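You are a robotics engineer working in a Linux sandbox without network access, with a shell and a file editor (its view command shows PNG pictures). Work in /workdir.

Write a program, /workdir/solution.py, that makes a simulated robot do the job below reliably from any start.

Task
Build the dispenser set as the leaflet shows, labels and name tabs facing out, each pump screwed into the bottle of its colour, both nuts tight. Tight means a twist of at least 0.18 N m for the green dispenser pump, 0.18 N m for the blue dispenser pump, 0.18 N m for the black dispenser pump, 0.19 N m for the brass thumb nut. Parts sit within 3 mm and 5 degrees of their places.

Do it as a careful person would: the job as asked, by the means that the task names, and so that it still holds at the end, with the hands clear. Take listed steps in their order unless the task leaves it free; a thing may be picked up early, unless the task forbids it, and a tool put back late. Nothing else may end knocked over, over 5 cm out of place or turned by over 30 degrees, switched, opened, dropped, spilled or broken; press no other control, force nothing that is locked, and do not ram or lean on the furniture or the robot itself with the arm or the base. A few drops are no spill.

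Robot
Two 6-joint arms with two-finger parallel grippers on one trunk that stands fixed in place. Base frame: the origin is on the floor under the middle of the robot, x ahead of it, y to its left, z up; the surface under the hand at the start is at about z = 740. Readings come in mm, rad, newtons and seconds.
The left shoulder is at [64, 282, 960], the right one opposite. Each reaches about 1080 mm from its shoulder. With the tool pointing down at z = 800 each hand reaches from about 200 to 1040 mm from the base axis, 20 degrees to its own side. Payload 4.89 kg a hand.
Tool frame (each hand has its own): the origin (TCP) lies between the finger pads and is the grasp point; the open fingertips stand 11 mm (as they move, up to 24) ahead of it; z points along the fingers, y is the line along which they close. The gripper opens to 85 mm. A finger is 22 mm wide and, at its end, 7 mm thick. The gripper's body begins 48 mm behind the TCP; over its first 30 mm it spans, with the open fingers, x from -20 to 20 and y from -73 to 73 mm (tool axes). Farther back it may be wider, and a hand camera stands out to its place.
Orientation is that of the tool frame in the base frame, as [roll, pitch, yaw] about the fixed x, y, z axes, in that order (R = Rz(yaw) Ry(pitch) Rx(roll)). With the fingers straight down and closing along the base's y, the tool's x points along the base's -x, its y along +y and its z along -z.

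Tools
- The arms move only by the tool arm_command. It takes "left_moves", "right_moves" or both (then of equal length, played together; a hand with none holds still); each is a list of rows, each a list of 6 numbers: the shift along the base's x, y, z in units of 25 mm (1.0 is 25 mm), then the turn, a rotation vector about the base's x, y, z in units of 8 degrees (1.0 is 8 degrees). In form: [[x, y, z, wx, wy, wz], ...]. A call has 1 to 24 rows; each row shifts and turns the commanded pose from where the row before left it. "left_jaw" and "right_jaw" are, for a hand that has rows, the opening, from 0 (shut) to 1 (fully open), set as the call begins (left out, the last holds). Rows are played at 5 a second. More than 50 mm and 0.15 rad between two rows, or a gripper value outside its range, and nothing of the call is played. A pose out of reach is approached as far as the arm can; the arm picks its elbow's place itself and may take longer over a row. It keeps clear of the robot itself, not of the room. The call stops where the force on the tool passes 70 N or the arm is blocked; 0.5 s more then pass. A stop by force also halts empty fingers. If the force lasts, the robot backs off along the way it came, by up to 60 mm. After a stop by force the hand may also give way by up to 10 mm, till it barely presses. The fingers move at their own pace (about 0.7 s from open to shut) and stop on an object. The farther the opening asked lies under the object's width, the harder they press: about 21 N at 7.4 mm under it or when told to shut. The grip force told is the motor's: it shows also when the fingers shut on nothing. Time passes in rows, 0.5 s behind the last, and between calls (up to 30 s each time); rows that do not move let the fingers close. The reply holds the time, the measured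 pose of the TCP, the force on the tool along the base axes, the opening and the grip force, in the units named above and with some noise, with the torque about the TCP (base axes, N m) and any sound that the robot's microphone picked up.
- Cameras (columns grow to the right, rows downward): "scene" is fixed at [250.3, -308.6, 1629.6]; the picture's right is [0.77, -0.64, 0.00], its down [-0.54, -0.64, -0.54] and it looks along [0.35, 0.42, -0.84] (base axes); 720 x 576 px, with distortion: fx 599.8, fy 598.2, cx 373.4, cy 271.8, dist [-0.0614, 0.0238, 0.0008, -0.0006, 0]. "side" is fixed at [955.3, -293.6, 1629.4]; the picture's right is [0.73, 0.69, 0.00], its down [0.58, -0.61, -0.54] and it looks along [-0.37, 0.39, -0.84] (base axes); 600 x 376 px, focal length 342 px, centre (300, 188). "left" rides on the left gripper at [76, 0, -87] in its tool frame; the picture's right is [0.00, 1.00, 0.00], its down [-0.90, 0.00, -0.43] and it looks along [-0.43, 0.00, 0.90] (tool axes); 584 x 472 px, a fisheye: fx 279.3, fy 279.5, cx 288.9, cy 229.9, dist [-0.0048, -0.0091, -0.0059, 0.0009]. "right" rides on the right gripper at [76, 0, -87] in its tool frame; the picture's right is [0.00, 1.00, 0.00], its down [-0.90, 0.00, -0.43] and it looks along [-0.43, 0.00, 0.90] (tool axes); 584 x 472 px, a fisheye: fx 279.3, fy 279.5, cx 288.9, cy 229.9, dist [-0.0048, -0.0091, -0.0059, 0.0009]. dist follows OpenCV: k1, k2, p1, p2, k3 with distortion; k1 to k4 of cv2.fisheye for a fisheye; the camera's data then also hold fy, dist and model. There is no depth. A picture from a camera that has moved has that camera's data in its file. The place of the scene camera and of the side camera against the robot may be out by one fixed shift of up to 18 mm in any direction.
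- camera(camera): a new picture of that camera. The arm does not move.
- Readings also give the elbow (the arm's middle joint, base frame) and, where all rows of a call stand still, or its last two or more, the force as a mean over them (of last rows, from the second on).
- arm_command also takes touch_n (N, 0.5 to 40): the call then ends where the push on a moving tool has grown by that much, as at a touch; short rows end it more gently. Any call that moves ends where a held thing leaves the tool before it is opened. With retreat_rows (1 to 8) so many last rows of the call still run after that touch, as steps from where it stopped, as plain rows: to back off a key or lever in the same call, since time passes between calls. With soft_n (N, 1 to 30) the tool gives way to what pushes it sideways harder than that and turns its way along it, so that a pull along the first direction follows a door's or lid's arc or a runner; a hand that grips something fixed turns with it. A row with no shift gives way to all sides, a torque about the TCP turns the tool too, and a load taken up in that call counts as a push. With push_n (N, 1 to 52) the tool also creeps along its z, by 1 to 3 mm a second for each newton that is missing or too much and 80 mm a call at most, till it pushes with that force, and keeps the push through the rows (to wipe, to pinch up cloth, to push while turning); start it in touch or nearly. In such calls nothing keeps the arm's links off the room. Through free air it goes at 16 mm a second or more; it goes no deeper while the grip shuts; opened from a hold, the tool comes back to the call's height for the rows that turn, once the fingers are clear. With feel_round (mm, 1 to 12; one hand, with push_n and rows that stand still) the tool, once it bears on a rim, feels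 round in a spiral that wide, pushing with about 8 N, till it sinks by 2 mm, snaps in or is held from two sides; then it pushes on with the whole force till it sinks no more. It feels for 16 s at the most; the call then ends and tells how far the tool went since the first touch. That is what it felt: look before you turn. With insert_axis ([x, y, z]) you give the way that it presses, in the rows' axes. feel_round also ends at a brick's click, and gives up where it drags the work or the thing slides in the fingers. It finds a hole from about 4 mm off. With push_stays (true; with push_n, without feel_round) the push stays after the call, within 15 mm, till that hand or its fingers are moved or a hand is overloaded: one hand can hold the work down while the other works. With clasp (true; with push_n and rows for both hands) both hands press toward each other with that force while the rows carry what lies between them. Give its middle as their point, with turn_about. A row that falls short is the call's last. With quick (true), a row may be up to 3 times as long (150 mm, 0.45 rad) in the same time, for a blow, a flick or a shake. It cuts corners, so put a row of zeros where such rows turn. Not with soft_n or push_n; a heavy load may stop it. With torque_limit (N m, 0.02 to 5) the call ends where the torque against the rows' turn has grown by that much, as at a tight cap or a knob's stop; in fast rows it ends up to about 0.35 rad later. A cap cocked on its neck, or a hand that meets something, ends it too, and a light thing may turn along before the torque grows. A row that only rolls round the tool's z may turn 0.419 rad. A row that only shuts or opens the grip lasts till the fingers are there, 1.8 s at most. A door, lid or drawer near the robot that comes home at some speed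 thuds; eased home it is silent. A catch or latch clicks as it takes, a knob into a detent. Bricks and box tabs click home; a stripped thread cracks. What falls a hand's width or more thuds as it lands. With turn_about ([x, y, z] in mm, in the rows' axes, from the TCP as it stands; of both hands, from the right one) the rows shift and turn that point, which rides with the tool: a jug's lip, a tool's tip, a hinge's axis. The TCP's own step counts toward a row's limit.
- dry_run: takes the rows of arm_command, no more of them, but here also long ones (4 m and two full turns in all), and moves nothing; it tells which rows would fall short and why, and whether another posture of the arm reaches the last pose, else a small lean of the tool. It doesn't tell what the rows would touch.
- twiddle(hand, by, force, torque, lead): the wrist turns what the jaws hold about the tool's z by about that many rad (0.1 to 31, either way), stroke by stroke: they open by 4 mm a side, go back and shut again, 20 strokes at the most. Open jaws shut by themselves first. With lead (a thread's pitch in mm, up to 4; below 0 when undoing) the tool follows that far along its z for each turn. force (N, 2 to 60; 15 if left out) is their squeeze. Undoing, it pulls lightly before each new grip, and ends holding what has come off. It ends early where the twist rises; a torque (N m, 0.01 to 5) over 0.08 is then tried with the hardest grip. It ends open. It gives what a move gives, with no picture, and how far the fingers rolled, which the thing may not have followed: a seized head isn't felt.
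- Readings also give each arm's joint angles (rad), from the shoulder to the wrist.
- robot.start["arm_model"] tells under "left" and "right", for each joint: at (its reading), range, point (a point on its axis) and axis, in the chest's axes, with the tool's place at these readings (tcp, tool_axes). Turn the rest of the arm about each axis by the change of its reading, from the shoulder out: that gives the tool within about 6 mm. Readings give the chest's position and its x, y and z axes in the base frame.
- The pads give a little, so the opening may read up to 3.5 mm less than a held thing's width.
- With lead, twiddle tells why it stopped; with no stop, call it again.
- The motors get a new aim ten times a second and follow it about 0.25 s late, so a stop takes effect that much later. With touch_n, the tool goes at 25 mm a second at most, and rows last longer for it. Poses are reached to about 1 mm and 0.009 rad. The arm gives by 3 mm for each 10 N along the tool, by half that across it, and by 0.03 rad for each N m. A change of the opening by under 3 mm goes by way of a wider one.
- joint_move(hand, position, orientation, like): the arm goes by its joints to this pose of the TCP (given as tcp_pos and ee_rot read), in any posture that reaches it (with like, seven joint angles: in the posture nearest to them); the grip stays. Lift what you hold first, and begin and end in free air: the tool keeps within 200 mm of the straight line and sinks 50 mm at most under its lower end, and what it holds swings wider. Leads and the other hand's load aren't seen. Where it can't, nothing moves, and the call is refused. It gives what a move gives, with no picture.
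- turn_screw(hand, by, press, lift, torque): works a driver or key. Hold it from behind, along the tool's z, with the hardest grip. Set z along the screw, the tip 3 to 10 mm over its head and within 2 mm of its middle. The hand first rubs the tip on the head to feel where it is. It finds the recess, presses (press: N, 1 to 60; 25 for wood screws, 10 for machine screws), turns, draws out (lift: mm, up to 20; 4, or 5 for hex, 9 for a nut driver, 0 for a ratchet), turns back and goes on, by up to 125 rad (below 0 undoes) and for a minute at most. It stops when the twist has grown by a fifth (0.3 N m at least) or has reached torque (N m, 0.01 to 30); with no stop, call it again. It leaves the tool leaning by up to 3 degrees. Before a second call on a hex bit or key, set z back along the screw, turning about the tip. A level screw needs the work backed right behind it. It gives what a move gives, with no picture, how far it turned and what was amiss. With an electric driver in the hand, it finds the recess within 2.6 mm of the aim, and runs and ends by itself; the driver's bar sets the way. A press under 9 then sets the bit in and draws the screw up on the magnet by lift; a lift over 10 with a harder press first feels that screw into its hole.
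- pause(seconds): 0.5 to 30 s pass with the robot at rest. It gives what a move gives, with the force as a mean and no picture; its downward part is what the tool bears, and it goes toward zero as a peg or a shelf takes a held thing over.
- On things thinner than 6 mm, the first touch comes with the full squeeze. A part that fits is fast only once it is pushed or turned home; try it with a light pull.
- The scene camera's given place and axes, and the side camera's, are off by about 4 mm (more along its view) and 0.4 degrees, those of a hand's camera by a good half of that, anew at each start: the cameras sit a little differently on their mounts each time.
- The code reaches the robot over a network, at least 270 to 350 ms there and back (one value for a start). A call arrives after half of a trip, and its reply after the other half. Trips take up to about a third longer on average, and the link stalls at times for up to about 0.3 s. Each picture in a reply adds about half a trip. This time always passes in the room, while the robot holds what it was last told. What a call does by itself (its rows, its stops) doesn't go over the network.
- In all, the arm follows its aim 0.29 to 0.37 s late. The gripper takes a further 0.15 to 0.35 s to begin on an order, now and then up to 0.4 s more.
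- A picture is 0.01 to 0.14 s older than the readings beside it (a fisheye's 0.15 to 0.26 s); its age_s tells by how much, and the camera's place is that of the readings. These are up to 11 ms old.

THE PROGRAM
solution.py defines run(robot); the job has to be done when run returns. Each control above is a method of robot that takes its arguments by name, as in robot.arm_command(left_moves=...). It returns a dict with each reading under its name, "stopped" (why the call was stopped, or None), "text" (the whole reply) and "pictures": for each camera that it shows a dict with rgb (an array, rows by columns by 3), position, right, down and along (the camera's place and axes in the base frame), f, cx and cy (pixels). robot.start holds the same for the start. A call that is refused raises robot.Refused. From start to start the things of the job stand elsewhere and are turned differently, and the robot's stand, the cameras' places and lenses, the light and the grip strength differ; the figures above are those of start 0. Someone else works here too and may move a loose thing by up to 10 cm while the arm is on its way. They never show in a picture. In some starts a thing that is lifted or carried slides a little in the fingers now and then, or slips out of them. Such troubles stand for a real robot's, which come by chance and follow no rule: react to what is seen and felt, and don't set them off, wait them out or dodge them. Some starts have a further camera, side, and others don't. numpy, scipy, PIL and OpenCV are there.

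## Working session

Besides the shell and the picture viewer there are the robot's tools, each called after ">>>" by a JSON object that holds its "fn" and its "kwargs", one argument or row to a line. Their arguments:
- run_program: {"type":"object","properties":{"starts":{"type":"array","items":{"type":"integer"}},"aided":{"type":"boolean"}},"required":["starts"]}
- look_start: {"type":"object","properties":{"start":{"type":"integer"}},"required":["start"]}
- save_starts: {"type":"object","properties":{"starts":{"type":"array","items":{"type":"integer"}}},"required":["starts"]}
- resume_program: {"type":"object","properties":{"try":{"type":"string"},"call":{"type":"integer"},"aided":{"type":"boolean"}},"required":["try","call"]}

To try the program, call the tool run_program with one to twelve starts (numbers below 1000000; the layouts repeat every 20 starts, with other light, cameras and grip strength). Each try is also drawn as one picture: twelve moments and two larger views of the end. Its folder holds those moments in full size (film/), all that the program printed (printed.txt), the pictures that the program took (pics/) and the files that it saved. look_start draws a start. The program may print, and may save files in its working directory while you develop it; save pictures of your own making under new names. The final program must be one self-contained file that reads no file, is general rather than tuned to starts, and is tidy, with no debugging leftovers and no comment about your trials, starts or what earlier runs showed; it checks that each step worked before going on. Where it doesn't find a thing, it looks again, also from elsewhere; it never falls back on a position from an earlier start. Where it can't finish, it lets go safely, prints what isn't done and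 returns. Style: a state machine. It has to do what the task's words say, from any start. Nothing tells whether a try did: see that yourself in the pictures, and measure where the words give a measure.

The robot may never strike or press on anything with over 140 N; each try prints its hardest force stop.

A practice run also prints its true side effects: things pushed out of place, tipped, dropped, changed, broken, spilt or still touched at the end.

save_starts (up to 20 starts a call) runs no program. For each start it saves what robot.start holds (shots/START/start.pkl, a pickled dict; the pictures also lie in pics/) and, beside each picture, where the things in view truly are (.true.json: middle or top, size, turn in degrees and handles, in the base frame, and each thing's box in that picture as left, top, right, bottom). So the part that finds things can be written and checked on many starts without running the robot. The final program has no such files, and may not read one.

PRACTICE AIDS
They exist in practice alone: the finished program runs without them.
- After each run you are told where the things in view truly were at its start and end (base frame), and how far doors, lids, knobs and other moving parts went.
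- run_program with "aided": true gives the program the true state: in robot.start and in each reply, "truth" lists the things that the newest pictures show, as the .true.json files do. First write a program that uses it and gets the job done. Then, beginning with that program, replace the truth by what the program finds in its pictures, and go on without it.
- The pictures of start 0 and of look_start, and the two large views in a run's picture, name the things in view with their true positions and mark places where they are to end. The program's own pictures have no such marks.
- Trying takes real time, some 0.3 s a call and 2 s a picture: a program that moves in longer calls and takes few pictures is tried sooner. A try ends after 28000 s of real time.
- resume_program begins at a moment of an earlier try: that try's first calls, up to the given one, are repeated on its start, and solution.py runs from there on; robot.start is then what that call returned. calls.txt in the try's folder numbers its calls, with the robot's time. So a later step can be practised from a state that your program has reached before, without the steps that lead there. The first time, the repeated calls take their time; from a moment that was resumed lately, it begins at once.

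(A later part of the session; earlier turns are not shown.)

```bash
cd /workdir && wc src/*.py && cat src/10_geometry.py src/20_vision.py
```

```text
  233  1051  8667 src/10_geometry.py
  300  1847 15643 src/20_vision.py
   93   500  3759 src/30_shapes.py
  290  1963 13923 src/40_parts.py
  184  1070  8899 src/50_arm.py
  181  1318 10544 src/60_bench.py
  101   728  5599 src/70_finding.py
  561  2780 25514 src/80_job.py
 1943 11257 92548 total
import enum
import functools
import itertools
from collections import Counter, namedtuple

import cv2
import numpy as np
from scipy.spatial import ConvexHull
from scipy.spatial.transform import Rotation

# Lengths are in mm and angles in degrees, unless a name says otherwise.

# --------------------------------------------------------------------------
# Geometry
# --------------------------------------------------------------------------

X, Y, Z = np.eye(3)


def turn(vector):
    """The rotation matrix of a rotation vector."""
    return cv2.Rodrigues(np.radians(np.asarray(vector, float)))[0]


def turn_of(matrix):
    """The rotation vector of a rotation matrix."""
    return Rotation.from_matrix(matrix).as_rotvec(degrees=True)


def wrap(angle, period=360.0):
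    return (angle + period / 2) % period - period / 2


def dot(first, second):
    return np.einsum("...i,...i", first, second)


def length(vector):
    return np.sqrt(dot(vector, vector))


def unit(vector):
    return vector / (length(vector)[..., None] + 1e-12)


def heading(vector):
    return float(np.degrees(np.arctan2(vector[1], vector[0])))


class Pose:
    """A frame: its origin p, and its axes as the columns of R."""

    def __init__(self, p=(0, 0, 0), R=None):
        self.p = np.array(p, float)
        self.R = np.eye(3) if R is None else np.array(R, float)

    def __matmul__(self, other):
        return Pose(self.at(other.p), self.R @ other.R)

    def __repr__(self):
        x, y, z = self.p
        return f"[{x:.1f}, {y:.1f}, {z:.1f}] yaw {self.yaw:.1f} tilt {self.tilt:.1f}"

    def at(self, points):
        return np.asarray(points, float) @ self.R.T + self.p

    def inv(self):
        return Pose(-self.p @ self.R, self.R.T)

    def shifted(self, shift):
        return Pose(self.p + shift, self.R)

    def at_height(self, z):
        return Pose([self.p[0], self.p[1], z], self.R)

    def turned(self, vector, about=None):
        """Turned about the outer frame's axes, through a point (or its own origin)."""
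        about = self.p if about is None else about
        matrix = turn(vector)
        return Pose(about + matrix @ (self.p - about), matrix @ self.R)

    def nudged(self, step):
        """Shifted by step[:3] and turned by step[3:], in its own axes."""
        return self @ Pose(step[:3], turn(step[3:]))

    def step_to(self, other):
        """The step with which nudged() gives the other pose."""
        relative = self.inv() @ other
        return np.r_[relative.p, turn_of(relative.R)]

    @property
    def yaw(self):
        return heading(self.R[:, 0])

    @property
    def tilt(self):
        return float(np.degrees(np.arccos(np.clip(self.R[2, 2], -1, 1))))


def level(x, y, z, yaw=0.0):
    return Pose([x, y, z], turn(yaw * Z))


def pointing_down(yaw=0.0, lean=0.0):
    """Tool axes. At yaw 0 the fingers close along y; a lean points them towards +x."""
    return turn(yaw * Z) @ turn(-lean * Y) @ np.diag([-1.0, 1.0, -1.0])


def corners(xs, ys, zs):
    return np.array(list(itertools.product(xs, ys, zs)), float)


def disc(centre, radius, step):
    """The points of a level grid around a centre, the nearest first."""
    ticks = np.arange(-(radius // step), radius // step + 1) * step
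    shifts = corners(ticks, ticks, [0])
    shifts = shifts[np.argsort(length(shifts), kind="stable")]
    return centre + shifts[length(shifts) <= radius]


def skin(block, spacing):
    """Points all over the convex hull of a set of points."""
    hull = ConvexHull(block)
    points = [block[hull.vertices]]
    for a, b, c in block[hull.simplices]:
        count = int(length(np.array([a - b, b - c, c - a])).max() / spacing * 2) + 1
        u, v = np.triu_indices(count + 1)
        points.append((np.outer(u, a) + np.outer(v - u, b) + np.outer(count - v, c)) / count)
    points = np.vstack(points)
    return points[np.unique(np.rint(points / spacing), axis=0, return_index=True)[1]]


def balls(points, radius):
    """Rows of x, y, z and radius."""
    return np.c_[points, np.full(len(points), float(radius))]


class Solid:
    """A box whose upright edges are rounded. A single number for an axis is a half size."""

    def __init__(self, xs, ys, zs, radius=0.0, frame=Pose()):
        self.bounds = np.array([(-span, span) if np.isscalar(span) else span for span in (xs, ys, zs)], float)
        self.radius, self.frame = radius, frame
        self.middle = frame.at(self.bounds.mean(1))
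        self.half = np.ptp(self.bounds, axis=1) / 2
        self.extent = abs(frame.R) @ self.half

    def moved(self, pose):
        return Solid(*self.bounds, self.radius, pose @ self.frame)

    def distance(self, points):
        over = abs((points - self.middle) @ self.frame.R) - self.half
        flat, up = over[..., :2] + self.radius, over[..., 2]
        side = length(np.maximum(flat, 0)) + np.minimum(flat.max(-1), 0) - self.radius
        return np.hypot(np.maximum(side, 0), np.maximum(up, 0)) + np.minimum(np.maximum(side, up), 0)

    def block(self):
        """The solid as a convex set of points."""
        core = corners(*np.outer(self.half - [self.radius, self.radius, 0], (-1, 1)))
        ring = np.array([turn(angle * Z) @ X for angle in range(0, 360, 30)]) * self.radius
        points = np.unique((core[:, None] + ring).reshape(-1, 3).round(6), axis=0)
        return self.middle + points @ self.frame.R.T


def clearance(spheres, solids, enough):
    """How far some balls keep off the solids, counted up to what is enough."""
    points, radii = spheres[:, :3], spheres[:, 3]
    margin = radii.max() + enough
    low, high = points.min(0), points.max(0)
    middle, extent = (low + high) / 2, (high - low) / 2 + margin
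    gap = enough
    for solid in solids:
        if (abs(solid.middle - middle) < solid.extent + extent).all():
            near = (abs(points - solid.middle) < solid.extent + margin).all(1)
            gap = (solid.distance(points[near]) - radii[near]).min(initial=gap)
    return gap


# --------------------------------------------------------------------------
# The hand's shape, in the tool frame
# --------------------------------------------------------------------------

FULL_OPENING = 85.0
CAMERA = np.array([76.0, 0.0, -87.0])


def fingertip(opening):
    """How far the fingertips stand ahead of the TCP."""
    return float(np.interp(opening, [0, 20, 28, 38, 48, 60, 72, 85],
                           [23.7, 23.9, 23.5, 22.6, 21.2, 18.9, 15.7, 11.0]))


def gripper_blocks(opening):
    """The fingers, their links and the palm, as convex sets of points in the tool frame."""
    half, tip = opening / 2, fingertip(opening)
    knuckle_y = np.interp(opening, [0, 38, 85], [62, 67, 69])
    knuckle_z = np.interp(opening, [0, 38, 85], [-62, -75, -91])
    pad = corners((-11, 11), (half, half + 7.5), (tip, tip - 38))
    back = corners((-11, 11), (half + 6, half + 13), (tip - 6, tip - 38))
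    links = np.vstack([corners((-14, 14), (half + 1, half + 13), [tip - 38]),
                       corners((-14, 14), [half + 31], [tip - 45]),
                       corners((-14, 14), [knuckle_y], [knuckle_z]),
                       corners((-20, 20), (half + 1, half + 13), [tip - 46]),
                       corners((-20, 20), (6, 30), [-84])])
    palm = np.vstack([corners((-12, 12), (-20, 20), [-49]), corners((-18, 18), (-40, 40), [-85])])
    return [block * [1, side, 1] for block in (pad, back, links) for side in (-1, 1)] + [palm]


@functools.cache
def hand_balls(opening):
    """Balls that cover the hand, with some room to spare."""
    blocks = gripper_blocks(opening) + [corners((-54, -30), (-22, 22), (-85, -121)),
                                        corners((64, 97), (-16, 16), (-84, -115)),
                                        corners((35, 66), (-16, 16), (-105, -126)),
                                        corners((-20, 20), (-45, 45), (-85, -102)),
                                        Solid(38, 38, (-205, -102), 38).block()]
    return np.vstack([balls(skin(block, 5), 1.5) for block in blocks[:4]]
                     + [balls(skin(block, 9), 4) for block in blocks[4:]])


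def backed_off(tool, rise):
    """The tool raised by so much, along a way on which the open fingers slide off what is between them."""
    closing = tool.R[:, 1]
    way = Z - closing[2] * closing
    return tool.shifted(rise * way / way[2])


def viewpoint(target, distance, bearing, slant):
    """The tool pose whose camera looks at a target along a bearing, slant degrees off the vertical."""
    axes = pointing_down(bearing, slant - 15)
    return Pose(target - distance * pointing_down(bearing, slant)[:, 2] - axes @ CAMERA, axes)


# --------------------------------------------------------------------------
# Pictures, and fitting a part's edges to them
# --------------------------------------------------------------------------

# Weights of red, green and blue whose sum rises on the way off a thing of that colour.
TINTS = {"green": (1.2, -1.4, 0.4), "blue": (1.2, 0.0, -1.0), "brass": (-0.7, -0.3, 1.0), "wood": (-0.6, -0.2, 1.0),
         "black": (0.33, 0.33, 0.33), "shade": (0.33, 0.33, 0.33), "steel": (0.33, 0.33, 0.33),
         "glass": (0.33, 0.33, 0.33)}


def is_coloured(rgb, colour):
    """Which of these balanced pixels may be of that colour. Steel mirrors any colour."""
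    red, green, blue = np.moveaxis(rgb, -1, 0)
    if colour == "green":
        return green > 1.25 * np.maximum(red, blue) + 0.015
    if colour == "blue":
        return (blue > 1.35 * red + 0.03) & (blue > green)
    if colour == "brass":
        glaring = (green > 1) & (blue < 0.84 * green)
        return ((blue < 0.42 * green - 0.02) | glaring) & (green > 0.6 * red) & (green < red + 0.2 * glaring)
    if colour == "black":
        return (rgb.max(-1) < 0.36) & (np.maximum(green, blue) < 1.25 * red + 0.04) & (red < blue + 0.14)
    return np.ones(red.shape, bool)


class Mount:
    """How a hand camera sits against its stated place, as a step for Pose.nudged."""

    SPREAD = np.array([3.0, 3.0, 6.0, 0.4, 0.4, 0.4])

    def __init__(self):
        self.error = np.zeros(6)


class View:
    """A picture of a hand camera, balanced so that the table is grey."""

    def __init__(self, picture, mount, tool, opening):
        left, _, right = np.linalg.svd(np.array([picture[k] for k in ("right", "down", "along")]).T)
        self.stated = Pose(picture["position"], left @ right)
        self.mount, self.tool = mount, tool
        self.focal = np.array([picture["f"], picture.get("fy", picture["f"])])
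        self.centre = np.array([picture["cx"], picture["cy"]])
        self.dist = np.array(picture["dist"][:4], float)
        self.rgb = picture["rgb"].astype(np.float32)
        self.clear = self._lens_circle()
        self.hide(tool.at(block) for block in gripper_blocks(opening))
        self._balance()

    @property
    def pose(self):
        return self.stated.nudged(self.mount.error)

    def _lens_circle(self):
        rows, columns = np.indices(self.rgb.shape[:2])
        inside = np.hypot(columns - self.centre[0], rows - self.centre[1]) < 1.03 * self.focal[0]
        inside[:3] = inside[-3:] = inside[:, :3] = inside[:, -3:] = False
        return inside.astype(np.uint8)

    def _balance(self):
        pixels = self.rgb[::3, ::3][self.clear[::3, ::3] > 0] + 1
        grey = pixels.mean(1)
        bright = pixels[(grey >= np.median(grey)) & (grey <= np.percentile(grey, 97))]
        tint = np.log(bright / bright.mean(1, keepdims=True))
        cast = np.zeros(3)
        for width in (0.12, 0.08, 0.05, 0.03, 0.03):
            weight = np.exp(-0.5 * (length(tint - cast) / width) ** 2) + 1e-12
            cast = weight @ tint / weight.sum()
        self.rgb *= (np.exp(-cast) / np.percentile(grey, 80)).astype(np.float32)
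        self.smooth = cv2.GaussianBlur(self.rgb, (0, 0), 0.7)

    def hide(self, blocks, margin=6):
        """Leave out what lies behind these convex sets of points."""
        for block in blocks:
            first, second = np.triu_indices(len(block), 1)
            share = np.linspace(0, 1, 6)[:, None, None]
            points = (block[first] * share + block[second] * (1 - share)).reshape(-1, 3)
            hull = cv2.convexHull(np.rint(self.project(points)).astype(np.int32))
            cv2.fillConvexPoly(self.clear, hull, 0)
            cv2.polylines(self.clear, [hull], True, 0, 2 * margin)

    def project(self, points):
        pose = self.pose
        local = (points - pose.p) @ pose.R
        radius = np.hypot(local[..., 0], local[..., 1]) + 1e-9
        angle = np.minimum(np.arctan2(radius, local[..., 2]), 1.5)
        bent = angle * np.polyval([*self.dist[::-1], 1], angle * angle)
        return local[..., :2] * (bent / radius)[..., None] * self.focal + self.centre

    def sees(self, pixels):
        return sample(self.clear, pixels, cv2.INTER_NEAREST) > 0

    def shows(self, points, detail):
        """Which points are in the picture, and near enough to make out a detail of that size."""
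        return self.sees(self.project(points)) & (1.4 * length(points - self.pose.p) < detail * self.focal[0])

    def gaps(self, points, colour):
        """How far each point lies, across the line of sight, from the nearest patch of that colour."""
        pixels = cv2.distanceTransform((~is_coloured(self.smooth, colour)).astype(np.uint8), cv2.DIST_L2, 3)
        return sample(pixels, self.project(points), cv2.INTER_NEAREST) * length(points - self.pose.p) / self.focal[0]


def sample(image, pixels, how=cv2.INTER_LINEAR):
    """The image's values at an array of (column, row) places; zero outside of it."""
    flat = pixels.reshape(-1, 2)
    padded = np.zeros(((len(flat) // 512 + 1) * 512, 2), np.float32)
    padded[:len(flat)] = flat
    values = cv2.remap(image, padded.reshape(-1, 512, 2), None, how)
    return values.reshape(len(padded), -1)[:len(flat)].reshape(pixels.shape[:-1] + image.shape[2:])


class Edges:
    """Points along a part's edges, in its own frame.

    Each has the edge's direction (along), the way off the part (out), the normals of the faces beside
    it and the part's colour there. It shows where just one of those faces is seen; a print has only one.
    """

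    FIELDS = ("point", "along", "out", "face", "other_face", "colour")

    def __init__(self, point, along, out, face, other_face, colour):
        self.point, self.along, self.out, self.face, self.other_face = (
            np.array(np.broadcast_to(value, np.shape(point)), float) for value in (point, along, out, face, other_face))
        self.colour = np.array(np.broadcast_to(colour, len(point)))
        self.tint = np.array([TINTS[name] for name in self.colour]).reshape(-1, 3)
        self.signed = ~np.isin(self.colour, ("steel", "glass"))

    def __add__(self, other):
        return Edges(*(np.concatenate([getattr(self, name), getattr(other, name)]) for name in self.FIELDS))

    def __getitem__(self, which):
        return Edges(*(getattr(self, name)[which] for name in self.FIELDS))

    def moved(self, pose):
        return Edges(pose.at(self.point), *(getattr(self, name) @ pose.R.T for name in self.FIELDS[1:-1]), self.colour)

    def showing(self, eye):
        """Which points show from the eye (or from each of several eyes), given in the part's frame."""
        first, second = (eye @ face.T - (self.point * face).sum(1) for face in (self.face, self.other_face))
        steep = first > 0.22 * length(eye - self.point.mean(0))[..., None]
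        return np.where(self.other_face.any(1), (first > 0) != (second > 0), steep)

    def painted(self, rgb, which=slice(None)):
        """Which of these pixels, taken at some of the points, have the part's colour."""
        result = np.zeros(rgb.shape[:-1], bool)
        for name in set(self.colour):
            rows = (self.colour == name)[which]
            result[rows] = is_coloured(rgb[rows], name)
        return result


class Match:
    """The edge in one view that lies nearest to each showing point of a part."""

    STEP = 0.5

    def __init__(self, edges, pose, view, reach):
        edges = edges[edges.showing(pose.inv().at(view.pose.p))]
        pixel = view.project(pose.at(edges.point))
        along = unit(view.project(pose.at(edges.point + 0.2 * edges.along)) - pixel)
        normal = along[:, ::-1] * [1, -1]
        outward = view.project(pose.at(edges.point + 0.2 * edges.out)) - pixel
        normal *= np.where((normal * outward).sum(1) < 0, -1, 1)[:, None]
        offset, strength = self._strongest(edges, view, pixel, along, normal, reach)
        target = pixel + offset[:, None] * normal
        seen = view.sees(pixel) & view.sees(target)
        found = seen & (strength > 0.035)
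        self.view, self.showing, self.expected = view, len(pixel), int(seen.sum())
        self.point, self.target, self.normal = edges.point[found], target[found], normal[found]
        self.weight = np.minimum(strength[found] / 0.12, 1)

    def _strongest(self, edges, view, pixel, along, normal, reach):
        offsets = np.arange(-reach - 3, reach + 1.6, self.STEP)
        line = pixel[:, None] + offsets[:, None] * normal[:, None]
        colour = sum(sample(view.rgb, line + side * along[:, None], cv2.INTER_CUBIC)
                     for side in (-1.5, -0.5, 0.5, 1.5)) / 4
        painted = edges.painted(colour)
        value, grey = (colour[:, 3:] * edges.tint[:, None]).sum(2), colour[:, 6:-3].mean(2)
        slope = value[:, 4:] + value[:, 3:-1] - value[:, 1:-3] - value[:, :-4]
        slope = np.where(edges.signed[:, None], slope, abs(slope)) / 1.5
        before, here, after = slope[:, :-2], slope[:, 1:-1], slope[:, 2:]
        peak = (here >= before) & (here > after) & (painted[:, :-9] | painted[:, 3:-6])
        strength, offsets = np.where(peak, here, 0) / (grey + 0.15), offsets[6:-3]
        merit = np.sqrt(np.clip(strength, 1e-9, 0.5)) * np.exp(-0.7 * (offsets / reach) ** 2)
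        best = np.arange(len(pixel)), merit.argmax(1)
        fine = (after - before)[best] / (2 * np.maximum((2 * here - before - after)[best], 1e-6))
        return offsets[best[1]] + self.STEP * np.clip(fine, -0.5, 0.5), strength[best]

    def misses(self, pose):
        return ((self.view.project(pose.at(self.point)) - self.target) * self.normal).sum(1)

    def hits(self, pose, within=1.2):
        return self.weight[abs(self.misses(pose)) < within].sum()


class Fit:
    """A part's pose as fitted to its edges in some views, beginning at a guess.

    spread says how far the guess may be off (0 holds it fixed), as a step in the given frame or else
    in level axes at the part's origin. The mounts that are named are fitted along with it.
    quality is the share of the expected edge points that were found in their place, best_quality is
    that share in the two best views alone, and doubt is what is left of the spread.
    """

    def __init__(self, edges, guess, views, spread, reaches=(6, 4, 2.5, 2, 2), frame=None, mounts=()):
        self.frame, self.mounts = frame or Pose(guess.p), mounts
        self.guess = self.frame.inv() @ guess
        spread = np.concatenate([spread] + [mount.SPREAD for mount in mounts]).astype(float)
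        state = np.concatenate([np.zeros(6)] + [mount.error for mount in mounts])
        free = np.flatnonzero(spread)
        prior = np.diag(spread[free] ** -2)
        for reach in reaches:
            self.matches = [Match(edges, self._take(state), view, reach) for view in views]
            misses = self._misses(state)
            slopes = np.stack([(self._misses(state + 0.01 * np.eye(len(state))[i]) - misses) / 0.01
                               for i in free], 1)
            trust = np.concatenate([match.weight for match in self.matches])
            step = np.zeros(len(free))
            for width in reach * np.array([0.8, 0.5, 0.3, 0.25, 0.25]):
                weighted = slopes.T * trust / (1 + ((misses + slopes @ step) / width) ** 2)
                certainty = weighted @ slopes + prior
                step = -np.linalg.solve(certainty, weighted @ misses + prior @ state[free])
            state[free] += step
        self.pose = self._take(state)
        hits, expected, showing = np.array([(match.hits(self.pose), match.expected, match.showing)
                                            for match in self.matches]).T
        self.expected = expected.sum()
        self.quality = hits.sum() / max(self.expected, 12)
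        self.best_quality = np.sort(hits / np.maximum(np.maximum(expected, 0.7 * showing), 12))[-2:].mean()
        doubt = np.zeros(len(state))
        doubt[free] = np.sqrt(np.diag(np.linalg.inv(certainty)))
        self.doubt = doubt[:6]

    def _take(self, state):
        for index, mount in enumerate(self.mounts, 1):
            mount.error = state[6 * index:6 * index + 6].copy()
        return self.frame.nudged(state[:6]) @ self.guess

    def _misses(self, state):
        pose = self._take(state)
        return np.concatenate([match.misses(pose) for match in self.matches])


def contrast(edges, origins, axes, views, gap):
    """For the edges put in each of many frames: how well the colour steps across them (-1 to 1)."""
    total, count = np.zeros(len(origins)), np.zeros(len(origins))
    axes = np.broadcast_to(axes, (len(origins), 3, 3))
    for view in views:
        shown = np.flatnonzero(view.shows(origins + axes @ edges.point.mean(0), gap))
        eyes = np.einsum("ni,nij->nj", view.pose.p - origins, axes)
        frame, which = np.nonzero(edges.showing(eyes[shown]))
        frame, points = shown[frame], edges.point[which]
        across = unit(np.cross(edges.along[which], eyes[frame] - points))
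        across *= gap * np.sign(dot(across, edges.out[which]))[:, None]
        inner, outer = (view.project(origins[frame] + dot(axes[frame], beside[:, None]))
                        for beside in (points - across, points + across))
        seen = view.sees(inner) & view.sees(outer)
        inside, outside = sample(view.smooth, inner), sample(view.smooth, outer)
        rise = np.tanh(dot(np.log((outside + 0.08) / (inside + 0.08)), edges.tint[which]) / 0.3)
        rise = np.minimum(np.where(edges.signed[which], rise, abs(rise)), 0.3 + edges.painted(inside, which))
        total += np.bincount(frame, rise * seen, len(origins))
        count += np.bincount(frame, 0.4 + 0.6 * seen, len(origins))
    return total / (count + 10)


def leaders(scores, origins, axes, apart, keep):
    """The poses with the best scores, no two of them close together."""
    best = []
    for index in np.argsort(-scores):
        if len(best) < keep and scores[index] > 0.1 and all(length(origins[index] - pose.p) > apart for pose in best):
            best.append(Pose(origins[index], axes[index]))
    return best


def search(edges, origins, yaws, views, gap, keep=1):
    """The upright poses that suit the views best, of all at these origins and yaws."""
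    found = []
    for yaw in yaws:
        scores = contrast(edges, origins, turn(yaw * Z), views, gap)
        found += [(scores[i], origins[i], turn(yaw * Z)) for i in np.argsort(-scores)[:20 * keep]]
    return leaders(*map(np.array, zip(*found)), 7 * gap, keep) if found else []


def climb(edges, origins, axes, views, gap, keep):
    """The poses that suit the views best, as reached from the most promising frames in ever smaller steps."""
    random = np.random.default_rng(0)
    levers = np.sqrt([(np.cross(edges.point, axis) ** 2).sum(1).mean() for axis in (X, Y, Z)])
    scores = contrast(edges, origins, axes, views, 1.3 * gap)
    for count, size in ((200, 1.0), (150, 1.0), (100, 1.0), (70, 0.7), (50, 0.5), (40, 0.35), (30, 0.25)):
        parents = np.repeat(np.argsort(-scores)[:count], 25)
        steps = gap * size * random.standard_t(2, (len(parents), 6)) * (random.random((len(parents), 6)) < 0.5)
        steps[::25] = 0
        origins = origins[parents] + dot(axes[parents], steps[:, None, :3])
        axes = axes[parents] @ Rotation.from_rotvec(steps[:, 3:] / levers).as_matrix()
        scores = contrast(edges, origins, axes, views, (0.5 + 0.5 * size) * gap)
        best = scores.reshape(-1, 25).argmax(1) + np.arange(0, len(parents), 25)
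        scores, origins, axes = scores[best], origins[best], axes[best]
    return leaders(scores, origins, axes, 0.6 * gap, keep)
```

```bash
cd /workdir && cat src/30_shapes.py src/40_parts.py
```

```text
# --------------------------------------------------------------------------
# Shapes. An outline is a pair: points in the plane z = 0, and their outward normals.
# --------------------------------------------------------------------------

NO_FACE = np.zeros(3)


def bearings(angles):
    angles = np.radians(angles)
    return np.c_[np.cos(angles), np.sin(angles), 0 * angles]


def oval(half_x, half_y, angles):
    """The outline of an ellipse, where its normals have these headings."""
    normals, size = bearings(angles), [half_x, half_y, 0]
    return unit(normals * size) * size, normals


def circle(radius, count):
    return oval(radius, radius, np.arange(count) * 360 / count)


def rectangle(half_x, half_y, spacing, radius=0.0):
    """The outline of a rectangle with rounded corners."""
    points, normals = [], []
    for quarter in range(4):
        half_out, half_side = np.roll([half_x, half_y], quarter)
        axes = turn(90 * quarter * Z)
        straight = half_side - radius
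        count = int(np.ceil(2 * straight / spacing))
        for side in (np.arange(count) + 0.5) / count * 2 * straight - straight:
            points.append(axes @ [half_out, side, 0])
            normals.append(axes @ X)
        count = int(round(radius * np.pi / 2 / spacing))
        for normal in bearings((np.arange(count) + 0.5) / max(count, 1) * 90):
            points.append(axes @ ([half_out - radius, straight, 0] + radius * normal))
            normals.append(axes @ normal)
    return np.array(points), np.array(normals)


def teardrop(radius, tip_x, tip_radius, droop):
    """The outline of a pump's head, which sinks a little towards its tip."""
    share = np.linspace(0.1, 0.95, 9)
    share = np.r_[np.zeros(13), share, np.ones(5), share]
    normals = bearings(np.r_[np.arange(90, 271, 15), [283] * 9, np.arange(-60, 61, 30), [77] * 9])
    radii = radius + share * (tip_radius - radius) + 2 * share * (1 - share)
    return normals * radii[:, None] + np.outer(share, tip_x * X) - np.outer(share ** 2, droop * Z), normals


def rim(outline, middle, colour):
    """The edge of an opening in a level face."""
    points, normals = outline
    return Edges(points + middle, np.cross(Z, normals), normals, Z, NO_FACE, colour)


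def border(outline, z, out, colour):
    """The upper or lower edge of what is printed round an upright prism."""
    points, normals = outline
    return Edges(points + z * Z, np.cross(Z, normals), out, normals, NO_FACE, colour)


def slab(outline, bottom, top, colour):
    """The upper and lower edges of an upright prism, as far as they bound it in a view."""
    points, normals = outline
    lower, upper = (Edges(points + z * Z, np.cross(Z, normals), normals + 0.3 * face, face, normals, colour)
                    for z, face in ((bottom, -Z), (top, Z)))
    return lower + upper


def flanks(outline, heights, colour):
    """The upright lines that bound a prism in a view."""
    normals = np.tile(bearings(np.arange(5, 360, 10)), (len(heights), 1))
    points = outline[0][(outline[0] @ normals.T).argmax(0)] + np.outer(np.repeat(heights, 36), Z)
    return Edges(points, Z, normals, normals @ turn(5 * Z), normals @ turn(-5 * Z), colour)


# The base's frame lies on the table under the middle pocket; the name tabs are on its -x side.
BASE_TOP = 32.0
POCKET_PITCH = 72.0
POST_Y = 128.0
TROUGH_X = -47.0
SLOT_X = -78.0


@functools.cache
def base_edges(spacing):
    edges = slab(rectangle(61.9, 145.9, 2 * spacing), 0, BASE_TOP, "wood").moved(Pose(-30 * X))
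    for y in (-POCKET_PITCH, 0, POCKET_PITCH):
        edges += rim(rectangle(19.85, 25.3, spacing, 16.3), [0, y, BASE_TOP], "shade")
        edges += rim(rectangle(3.1, 27.6, spacing), [SLOT_X, y, BASE_TOP], "shade")
    return edges


# --------------------------------------------------------------------------
# The parts. A part's frame has its origin under its middle, x along its length and its label on -y.
# --------------------------------------------------------------------------

# pose: the tool in the part's frame; opening: of the fingers on their way there.
Grasp = namedtuple("Grasp", "pose width opening cost")


def pinch(point, depth, yaw, lean, width, opening, cost=0.0):
    """A grasp at a point of the part, with the fingertips going past it by a depth."""
    pose = Pose(point, pointing_down(yaw, lean)).nudged([0, 0, depth - fingertip(width), 0, 0, 0])
    return Grasp(pose, width, opening, cost)


def either_way(grasps):
    """These grasps, with the camera on either side."""
    return [grasp._replace(pose=grasp.pose @ level(0, 0, 0, roll)) for grasp in grasps for roll in (0, 180)]


def facing(pose, view):
    """The direction from a part to a camera, in the part's frame."""
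    return unit(pose.inv().at(view.pose.p))


class Part:
    """What is known of one part. The subclasses describe each kind:

    solids   its shape
    stand    the shape of what it is stored in
    heights  how high over the table it stands: where it is stored, and elsewhere
    yaws     the turns at which it is searched for
    grain    the step in which it is searched for
    core     a point of it, with its colour showing within a halo of that from any side
    socket   how much of its foot is hidden once it is put in
    grasps   the ways to hold it for putting it in
    rescues  further ways to hold it, for when it has fallen
    spins    the turns about its z that leave it the same
    flips    the axes about which a half turn leaves its edges the same
    entry    how far over where it is set on it is clear of the set
    sunk     how far over where it is set on it has found its way in
    guides   the points of it that have to find their way in
    pitch    the pitch of its thread, which runs over an angle of thread
    turning  the grasp for screwing it, which may be taken at several yaws
    """

    stand = ()
    heights = (0,)
    grain = 4.0
    socket = 0.0
    spins = (0,)
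    flips = (X, Y, Z)
    guides = ((0, 0, 0),)
    pitch, thread = 0.0, 0.0

    def __init__(self, name, colour, base, place):
        self.name, self.colour = name, colour
        self.goal, self.table = base @ level(*place, -90), base.p[2]
        self.pose = None
        self.measured = False
        self.last_seen = None
        self.stored_at = None
        self.seated = False
        self.turned = 0.0
        self.tight = False
        self.finished = False
        self.lift = max(self.entry + 5, 22)
        self.skin = np.vstack([np.r_[solid.block(), skin(solid.block(), 8)] for solid in self.solids])
        self.edges, self.sunken_edges = self.edges_above(0.5), self.edges_above(self.socket)

    @property
    def set_on(self):
        """Where it is let go of: its goal, or the start of its thread."""
        return self.goal.turned(self.thread * Z).shifted(self.pitch * self.thread / 360 * Z)

    def top(self, pose):
        return pose.at(self.skin)[:, 2].max()

    def bottom(self, pose):
        return pose.at(self.skin)[:, 2].min()

    def is_near(self, pose, place):
        """Whether the part is about at a place, whichever way round."""
        return bool(place) and length(pose.at(self.middle) - place.at(self.middle)) < 6

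    @property
    def middle(self):
        heights = self.edges.point[:, 2]
        return (heights.min() + heights.max()) / 2 * Z

    def edges_at(self, pose):
        return self.sunken_edges if length(pose.p - self.goal.p) < 6 else self.edges

    def likely(self, cores, views):
        """Those of the places for its core at which most views show the part's colour."""
        shown = np.array([view.shows(cores, 0.6 * self.grain) for view in views])
        votes = (shown & np.array([view.gaps(cores, self.colour) <= self.halo for view in views])).sum(0)
        return cores[(votes >= 2) & (votes > 0.4 * shown.sum(0))]

    def evidence(self, pose, views):
        """How much speaks for a pose against its flips."""
        return -pose.tilt

    def right_way_round(self, pose, views, expected):
        """The pose or that flip of it which the views speak for; failing that, the one nearest to what is expected."""
        ways = [pose] + [pose.turned(180 * pose.R @ axis, pose.at(self.middle)) for axis in self.flips]
        return max(ways, key=lambda way: self.evidence(way, views) + 0.03 * np.trace(way.R.T @ expected.R))


class Bottle(Part):
    BAND = (24.8, 19.6)
    solids = (Solid(24.5, 19, (0, 106), 18), Solid(13, 13, (106, 128), 13))
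    yaws = (0, 60, 120)
    core, halo = 84 * Z, 22
    grasps = [pinch([0, 0, 82 + abs(lean) / 6], 8, yaw, lean, 38, opening, abs(lean - 2) + (58 - opening))
              for yaw in (0, 180) for lean in range(-48, 49, 12) for opening in (58, 48)]
    rescues = either_way(pinch(68 * Z, 8, 90, lean, 49, opening, 68 - opening)
                         for lean in range(-135, 136, 15) for opening in (68, 58))
    entry, sunk = 31.0, 8.0

    def edges_above(self, z):
        band = oval(*self.BAND, np.arange(0, 360, 7.5))
        return (border(band, 88.3, Z, self.colour) + border(band, 79.8, -Z, self.colour)
                + flanks(band, (81, 84, 87), self.colour))

    def stripe(self):
        """The lower edge of the stripe that heads the label."""
        return border(oval(*self.BAND, np.arange(-135, -44, 7.5)), 74.3, -Z, self.colour)

    def labelled_edges(self):
        """The band and the label's stripe, whose ends tell the bottle's yaw."""
        sides = np.repeat([-1, 1], 8)
        points, normals = oval(*self.BAND, 52.5 * sides - 90)
        heights = np.outer(np.tile(np.linspace(75.4, 76.2, 8), 2), Z)
        ends = Edges(points + heights, Z, np.cross(Z, normals) * sides[:, None], normals, NO_FACE, self.colour)
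        return self.edges + self.stripe() + ends

    def evidence(self, pose, views):
        """The label's stripe tells the front, and the glass walls tell which end is the foot."""
        def share(edges, reach):
            matches = [Match(edges, pose, view, reach) for view in views]
            return sum(match.hits(pose, 0.6 * reach) - 0.2 * match.expected for match in matches)

        walls = flanks(oval(*self.BAND, np.arange(0, 360, 5)), range(6, 50, 4), "glass")
        return share(self.stripe(), 2) + share(walls, 6) if pose.tilt < 135 else -np.inf

    def right_way_round(self, pose, views, expected):
        pose = super().right_way_round(pose, views, expected)
        return Fit(self.labelled_edges(), pose, views, [2, 2, 0, 0, 0, 8], frame=pose).pose


class Bar(Part):
    solids = (Solid(143, 24, (0, 4)),)
    stand = (Solid((-107, -95), 32, (-14, 0)), Solid((95, 107), 32, (-14, 0)), Solid(100, 5, (-14, -10)))
    heights, yaws, grain = (14, 0), range(0, 180, 6), 7.0
    core = 2 * Z
    grasps = [pinch(2 * Z, depth, 0, lean, 48, 64, abs(lean) + 9 - depth)
              for lean in (-15, 0, 15) for depth in (9, 5, 1.5)]
    rescues = [pinch([x, 0, 2], depth, 0, 0, 48, 55, abs(x) - depth) for x in (-20, 0, 20) for depth in (5, 1.5)]
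    spins = (0, 180)
    entry, sunk = 23.0, 6.0
    guides = ((POST_Y, 0, 0), (-POST_Y, 0, 0))

    def edges_above(self, z):
        edges = slab(rectangle(142.8, 23.7, 7), 0, 4, self.colour)
        points, normals = circle(16.8, 23)
        for x in (-POCKET_PITCH, 0, POCKET_PITCH):
            edges += slab((points + x * X, -normals), 0, 4, self.colour)
        return edges

    def likely(self, cores, views):
        """Steel has no colour of its own, so the bar is told by its middle hole."""
        hole = rim(circle(16.8, 12), 2 * Z, self.colour)
        return cores[np.argsort(-contrast(hole, cores, np.eye(3), views, 4))[:150]]


class Nut(Part):
    solids = (Solid(13.5, 13.5, (0, 14), 13.5),)
    yaws = (0,)
    core, halo = 10 * Z, 5
    grasps = [pinch(7 * Z, depth - abs(lean) / 14, 0, lean, 27, opening, abs(lean) + (43 - opening))
              for lean in range(-28, 29, 7) for opening, depth in ((43, 4), (34, 1.5))]
    rescues = either_way(pinch([x, 0, z], depth, 0, lean, 27, opening, 43 - opening) for opening in (43, 34)
                         for x, z, depth, lean in ((0, 10, 3, 45), (0, 9, 5, 70), (0, 9, 6, 90), (0, 9, 5, 110),
                                                   (3.5, 2.5, 3, 135), (0, 8, 1, 160), (0, 8, 4, 180)))
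    spins = range(0, 360, 10)
    entry, sunk = 10.0, 3.0
    pitch, thread = 1.0, 2160.0
    turning, turning_yaws = pinch(7 * Z, 3.5, 0, 0, 27, 37), range(0, 360, 30)

    def edges_above(self, z):
        return slab(circle(12.8, 36), 3.9, 13.8, self.colour) + flanks(circle(12.8, 72), (6, 9, 12), self.colour)

    def evidence(self, pose, views):
        """Its top is plain. The boss under it shows from below by its shading, and from the side by its colour."""
        face = np.vstack([circle(radius, 24)[0] for radius in np.arange(5.5, 10)])
        plane = face + Z
        signs = []
        for view in views:
            up = facing(pose, view)[2]
            if abs(up) > 0.7:
                grey = sample(view.smooth, view.project(pose.at(face + 14 * (up > 0) * Z))).mean(1) + 1e-3
                shading = (grey - plane @ np.linalg.pinv(plane) @ grey).std() / grey.mean()
                signs.append(np.sign(up) * (1 - shading / 0.07))
            elif abs(up) < 0.35:
                boss = sample(view.smooth, view.project(pose.at(circle(5, 12)[0] + Z)))
                signs.append(is_coloured(boss, self.colour).mean())
        return np.median(signs) if signs else 0


class Pump(Part):
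    """Its frame lies under the collar, with x along the nozzle."""

    solids = (Solid(14, 14, (0, 17), 14), Solid(8, 8, (17, 33), 8), Solid(10, 10, (33, 48), 10),
              Solid((0, 32), 5, (38, 48), 4), Solid(2.5, 2.5, (-108, 0), 2.5))
    stand = (Solid(29, 36, (-115, 0)), Solid(45, 36, (-115, -111)))
    heights, yaws = (115,), range(0, 360, 20)
    core, halo = 8 * Z, 9
    grasps = [pinch(9 * Z, depth, yaw, lean, 28, 41, abs(lean)) for yaw in (0, 180)
              for lean, depth in ((0, 3.5), (-12, 3.5), (12, 3.5), (-22, 3), (22, 3), (-32, 1.5), (32, 1.5))]
    rescues = either_way([pinch(9 * Z, depth, yaw, lean, 28, 41) for yaw in range(0, 360, 20)
                          for lean, depth in ((0, 3.5), (45, 2.5), (65, 5), (90, 6), (115, 5), (135, 3))]
                         + [pinch(z * Z, 5, yaw, lean, 4.5, 22, -z) for yaw in range(0, 360, 20)
                            for z in (-45, -85) for lean in (90, 125)])
    flips = ()
    entry, sunk = 127.0, 5.0
    pitch, thread = 3.0, 536.0
    turning, turning_yaws = pinch(9 * Z, 3.5, 0, 0, 28, 39), (0, 180)

    def edges_above(self, z):
        return (slab(circle(13.6, 36), 1.6, 15.2, self.colour) + flanks(circle(13.6, 72), (4, 8, 12), self.colour)
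                + slab(teardrop(8.9, 26.5, 3.1, 2), 43.5, 46.7, self.colour))


class Trough(Part):
    solids = (Solid(110, 18, (0, 2.5)), Solid((-110, -107), 18, (0, 16)), Solid((107, 110), 18, (0, 16)),
              Solid(110, (-18, -15), (0, 16)), Solid(110, (15, 18), (0, 16)))
    yaws, grain = range(0, 180, 6), 7.0
    core, halo, socket = 8 * Z, 16, 6.0
    grasps = [pinch([108.6, 0, 12], 3.4, yaw, 18, 3, 20) for yaw in (90, 270)]
    rescues = [pinch([x, 0, 9], 4, 0, 0, 35.5, 50, abs(x)) for x in (-50, 0, 50)]
    spins = (0, 180)
    entry, sunk = 13.0, 2.5
    guides = ((110, 0, 0), (-110, 0, 0))

    def edges_above(self, z):
        return slab(rectangle(109.7, 17.7, 4), z, 14.9, self.colour)


class Tab(Part):
    solids = (Solid(27, 2.5, (0, 28)),)
    stand = (Solid(36, 20, (-5, 9)),)
    heights, yaws = (5, 0), range(-180, 0, 12)
    core, halo, socket = 19 * Z, 5, 8.5
    grasps = [pinch(20 * Z, depth, 90, lean, 54, 68, abs(lean - 15))
              for lean, depth in ((15, 6), (22, 5), (30, 4), (0, 8))]
    rescues = either_way(pinch([0, side * y, z], depth, 90, side * lean, 54, 68) for side in (-1, 1)
                         for y, z, depth, lean in ((0, 20, 6, 15), (-6.9, 13, 1.2, 45), (0, 14, 1.5, 90),
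                                                   (-6.9, 15, 1.2, 135), (0, 8, 6, 165)))
    entry, sunk = 14.0, 5.0

    def edges_above(self, z):
        return (slab(rectangle(26.6, 2.55, 3), z, 27.3, self.colour)
                + flanks((corners((-26.6, 26.6), (-2.5, 2.5), [0]), None), (13, 16, 19, 22, 25), self.colour))

    def edges_at(self, pose):
        in_its_stand = abs(self.bottom(pose) - self.table - self.heights[0]) < 2
        return self.sunken_edges if in_its_stand and pose.tilt < 20 else super().edges_at(pose)

    def evidence(self, pose, views):
        """The name is lettered across the upper half of its front."""
        rows = pose.at(corners(np.arange(-20, 20, 0.5), [-2.5], (17.5, 19, 20.5)))
        total = 0.0
        for view in views:
            if facing(pose, view)[1] < -0.35:
                grey = sample(view.smooth, view.project(rows)).mean(1).reshape(-1, 3)
                total += min((grey - cv2.blur(grey, (1, 15))).std() / (grey.mean() + 0.05) / 0.035, 3) - 1
        return total


def leaflet_parts(base):
    """All parts with their goals, in the order of the leaflet."""
    row = (("black", -POCKET_PITCH), ("blue", 0), ("green", POCKET_PITCH))
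    return ([Bottle(f"{colour} bottle", colour, base, (0, y, 6)) for colour, y in row]
            + [Bar("locking bar", "steel", base, (0, 0, 114))]
            + [Nut(f"{side} nut", "brass", base, (0, y, 118)) for side, y in (("left", POST_Y), ("right", -POST_Y))]
            + [Pump(f"{colour} pump", colour, base, (0, y, 120)) for colour, y in row]
            + [Trough("drip trough", "black", base, (TROUGH_X, 0, 26))]
            + [Tab(f"{colour} name tab", colour, base, (SLOT_X, y, 22)) for colour, y in row])
```

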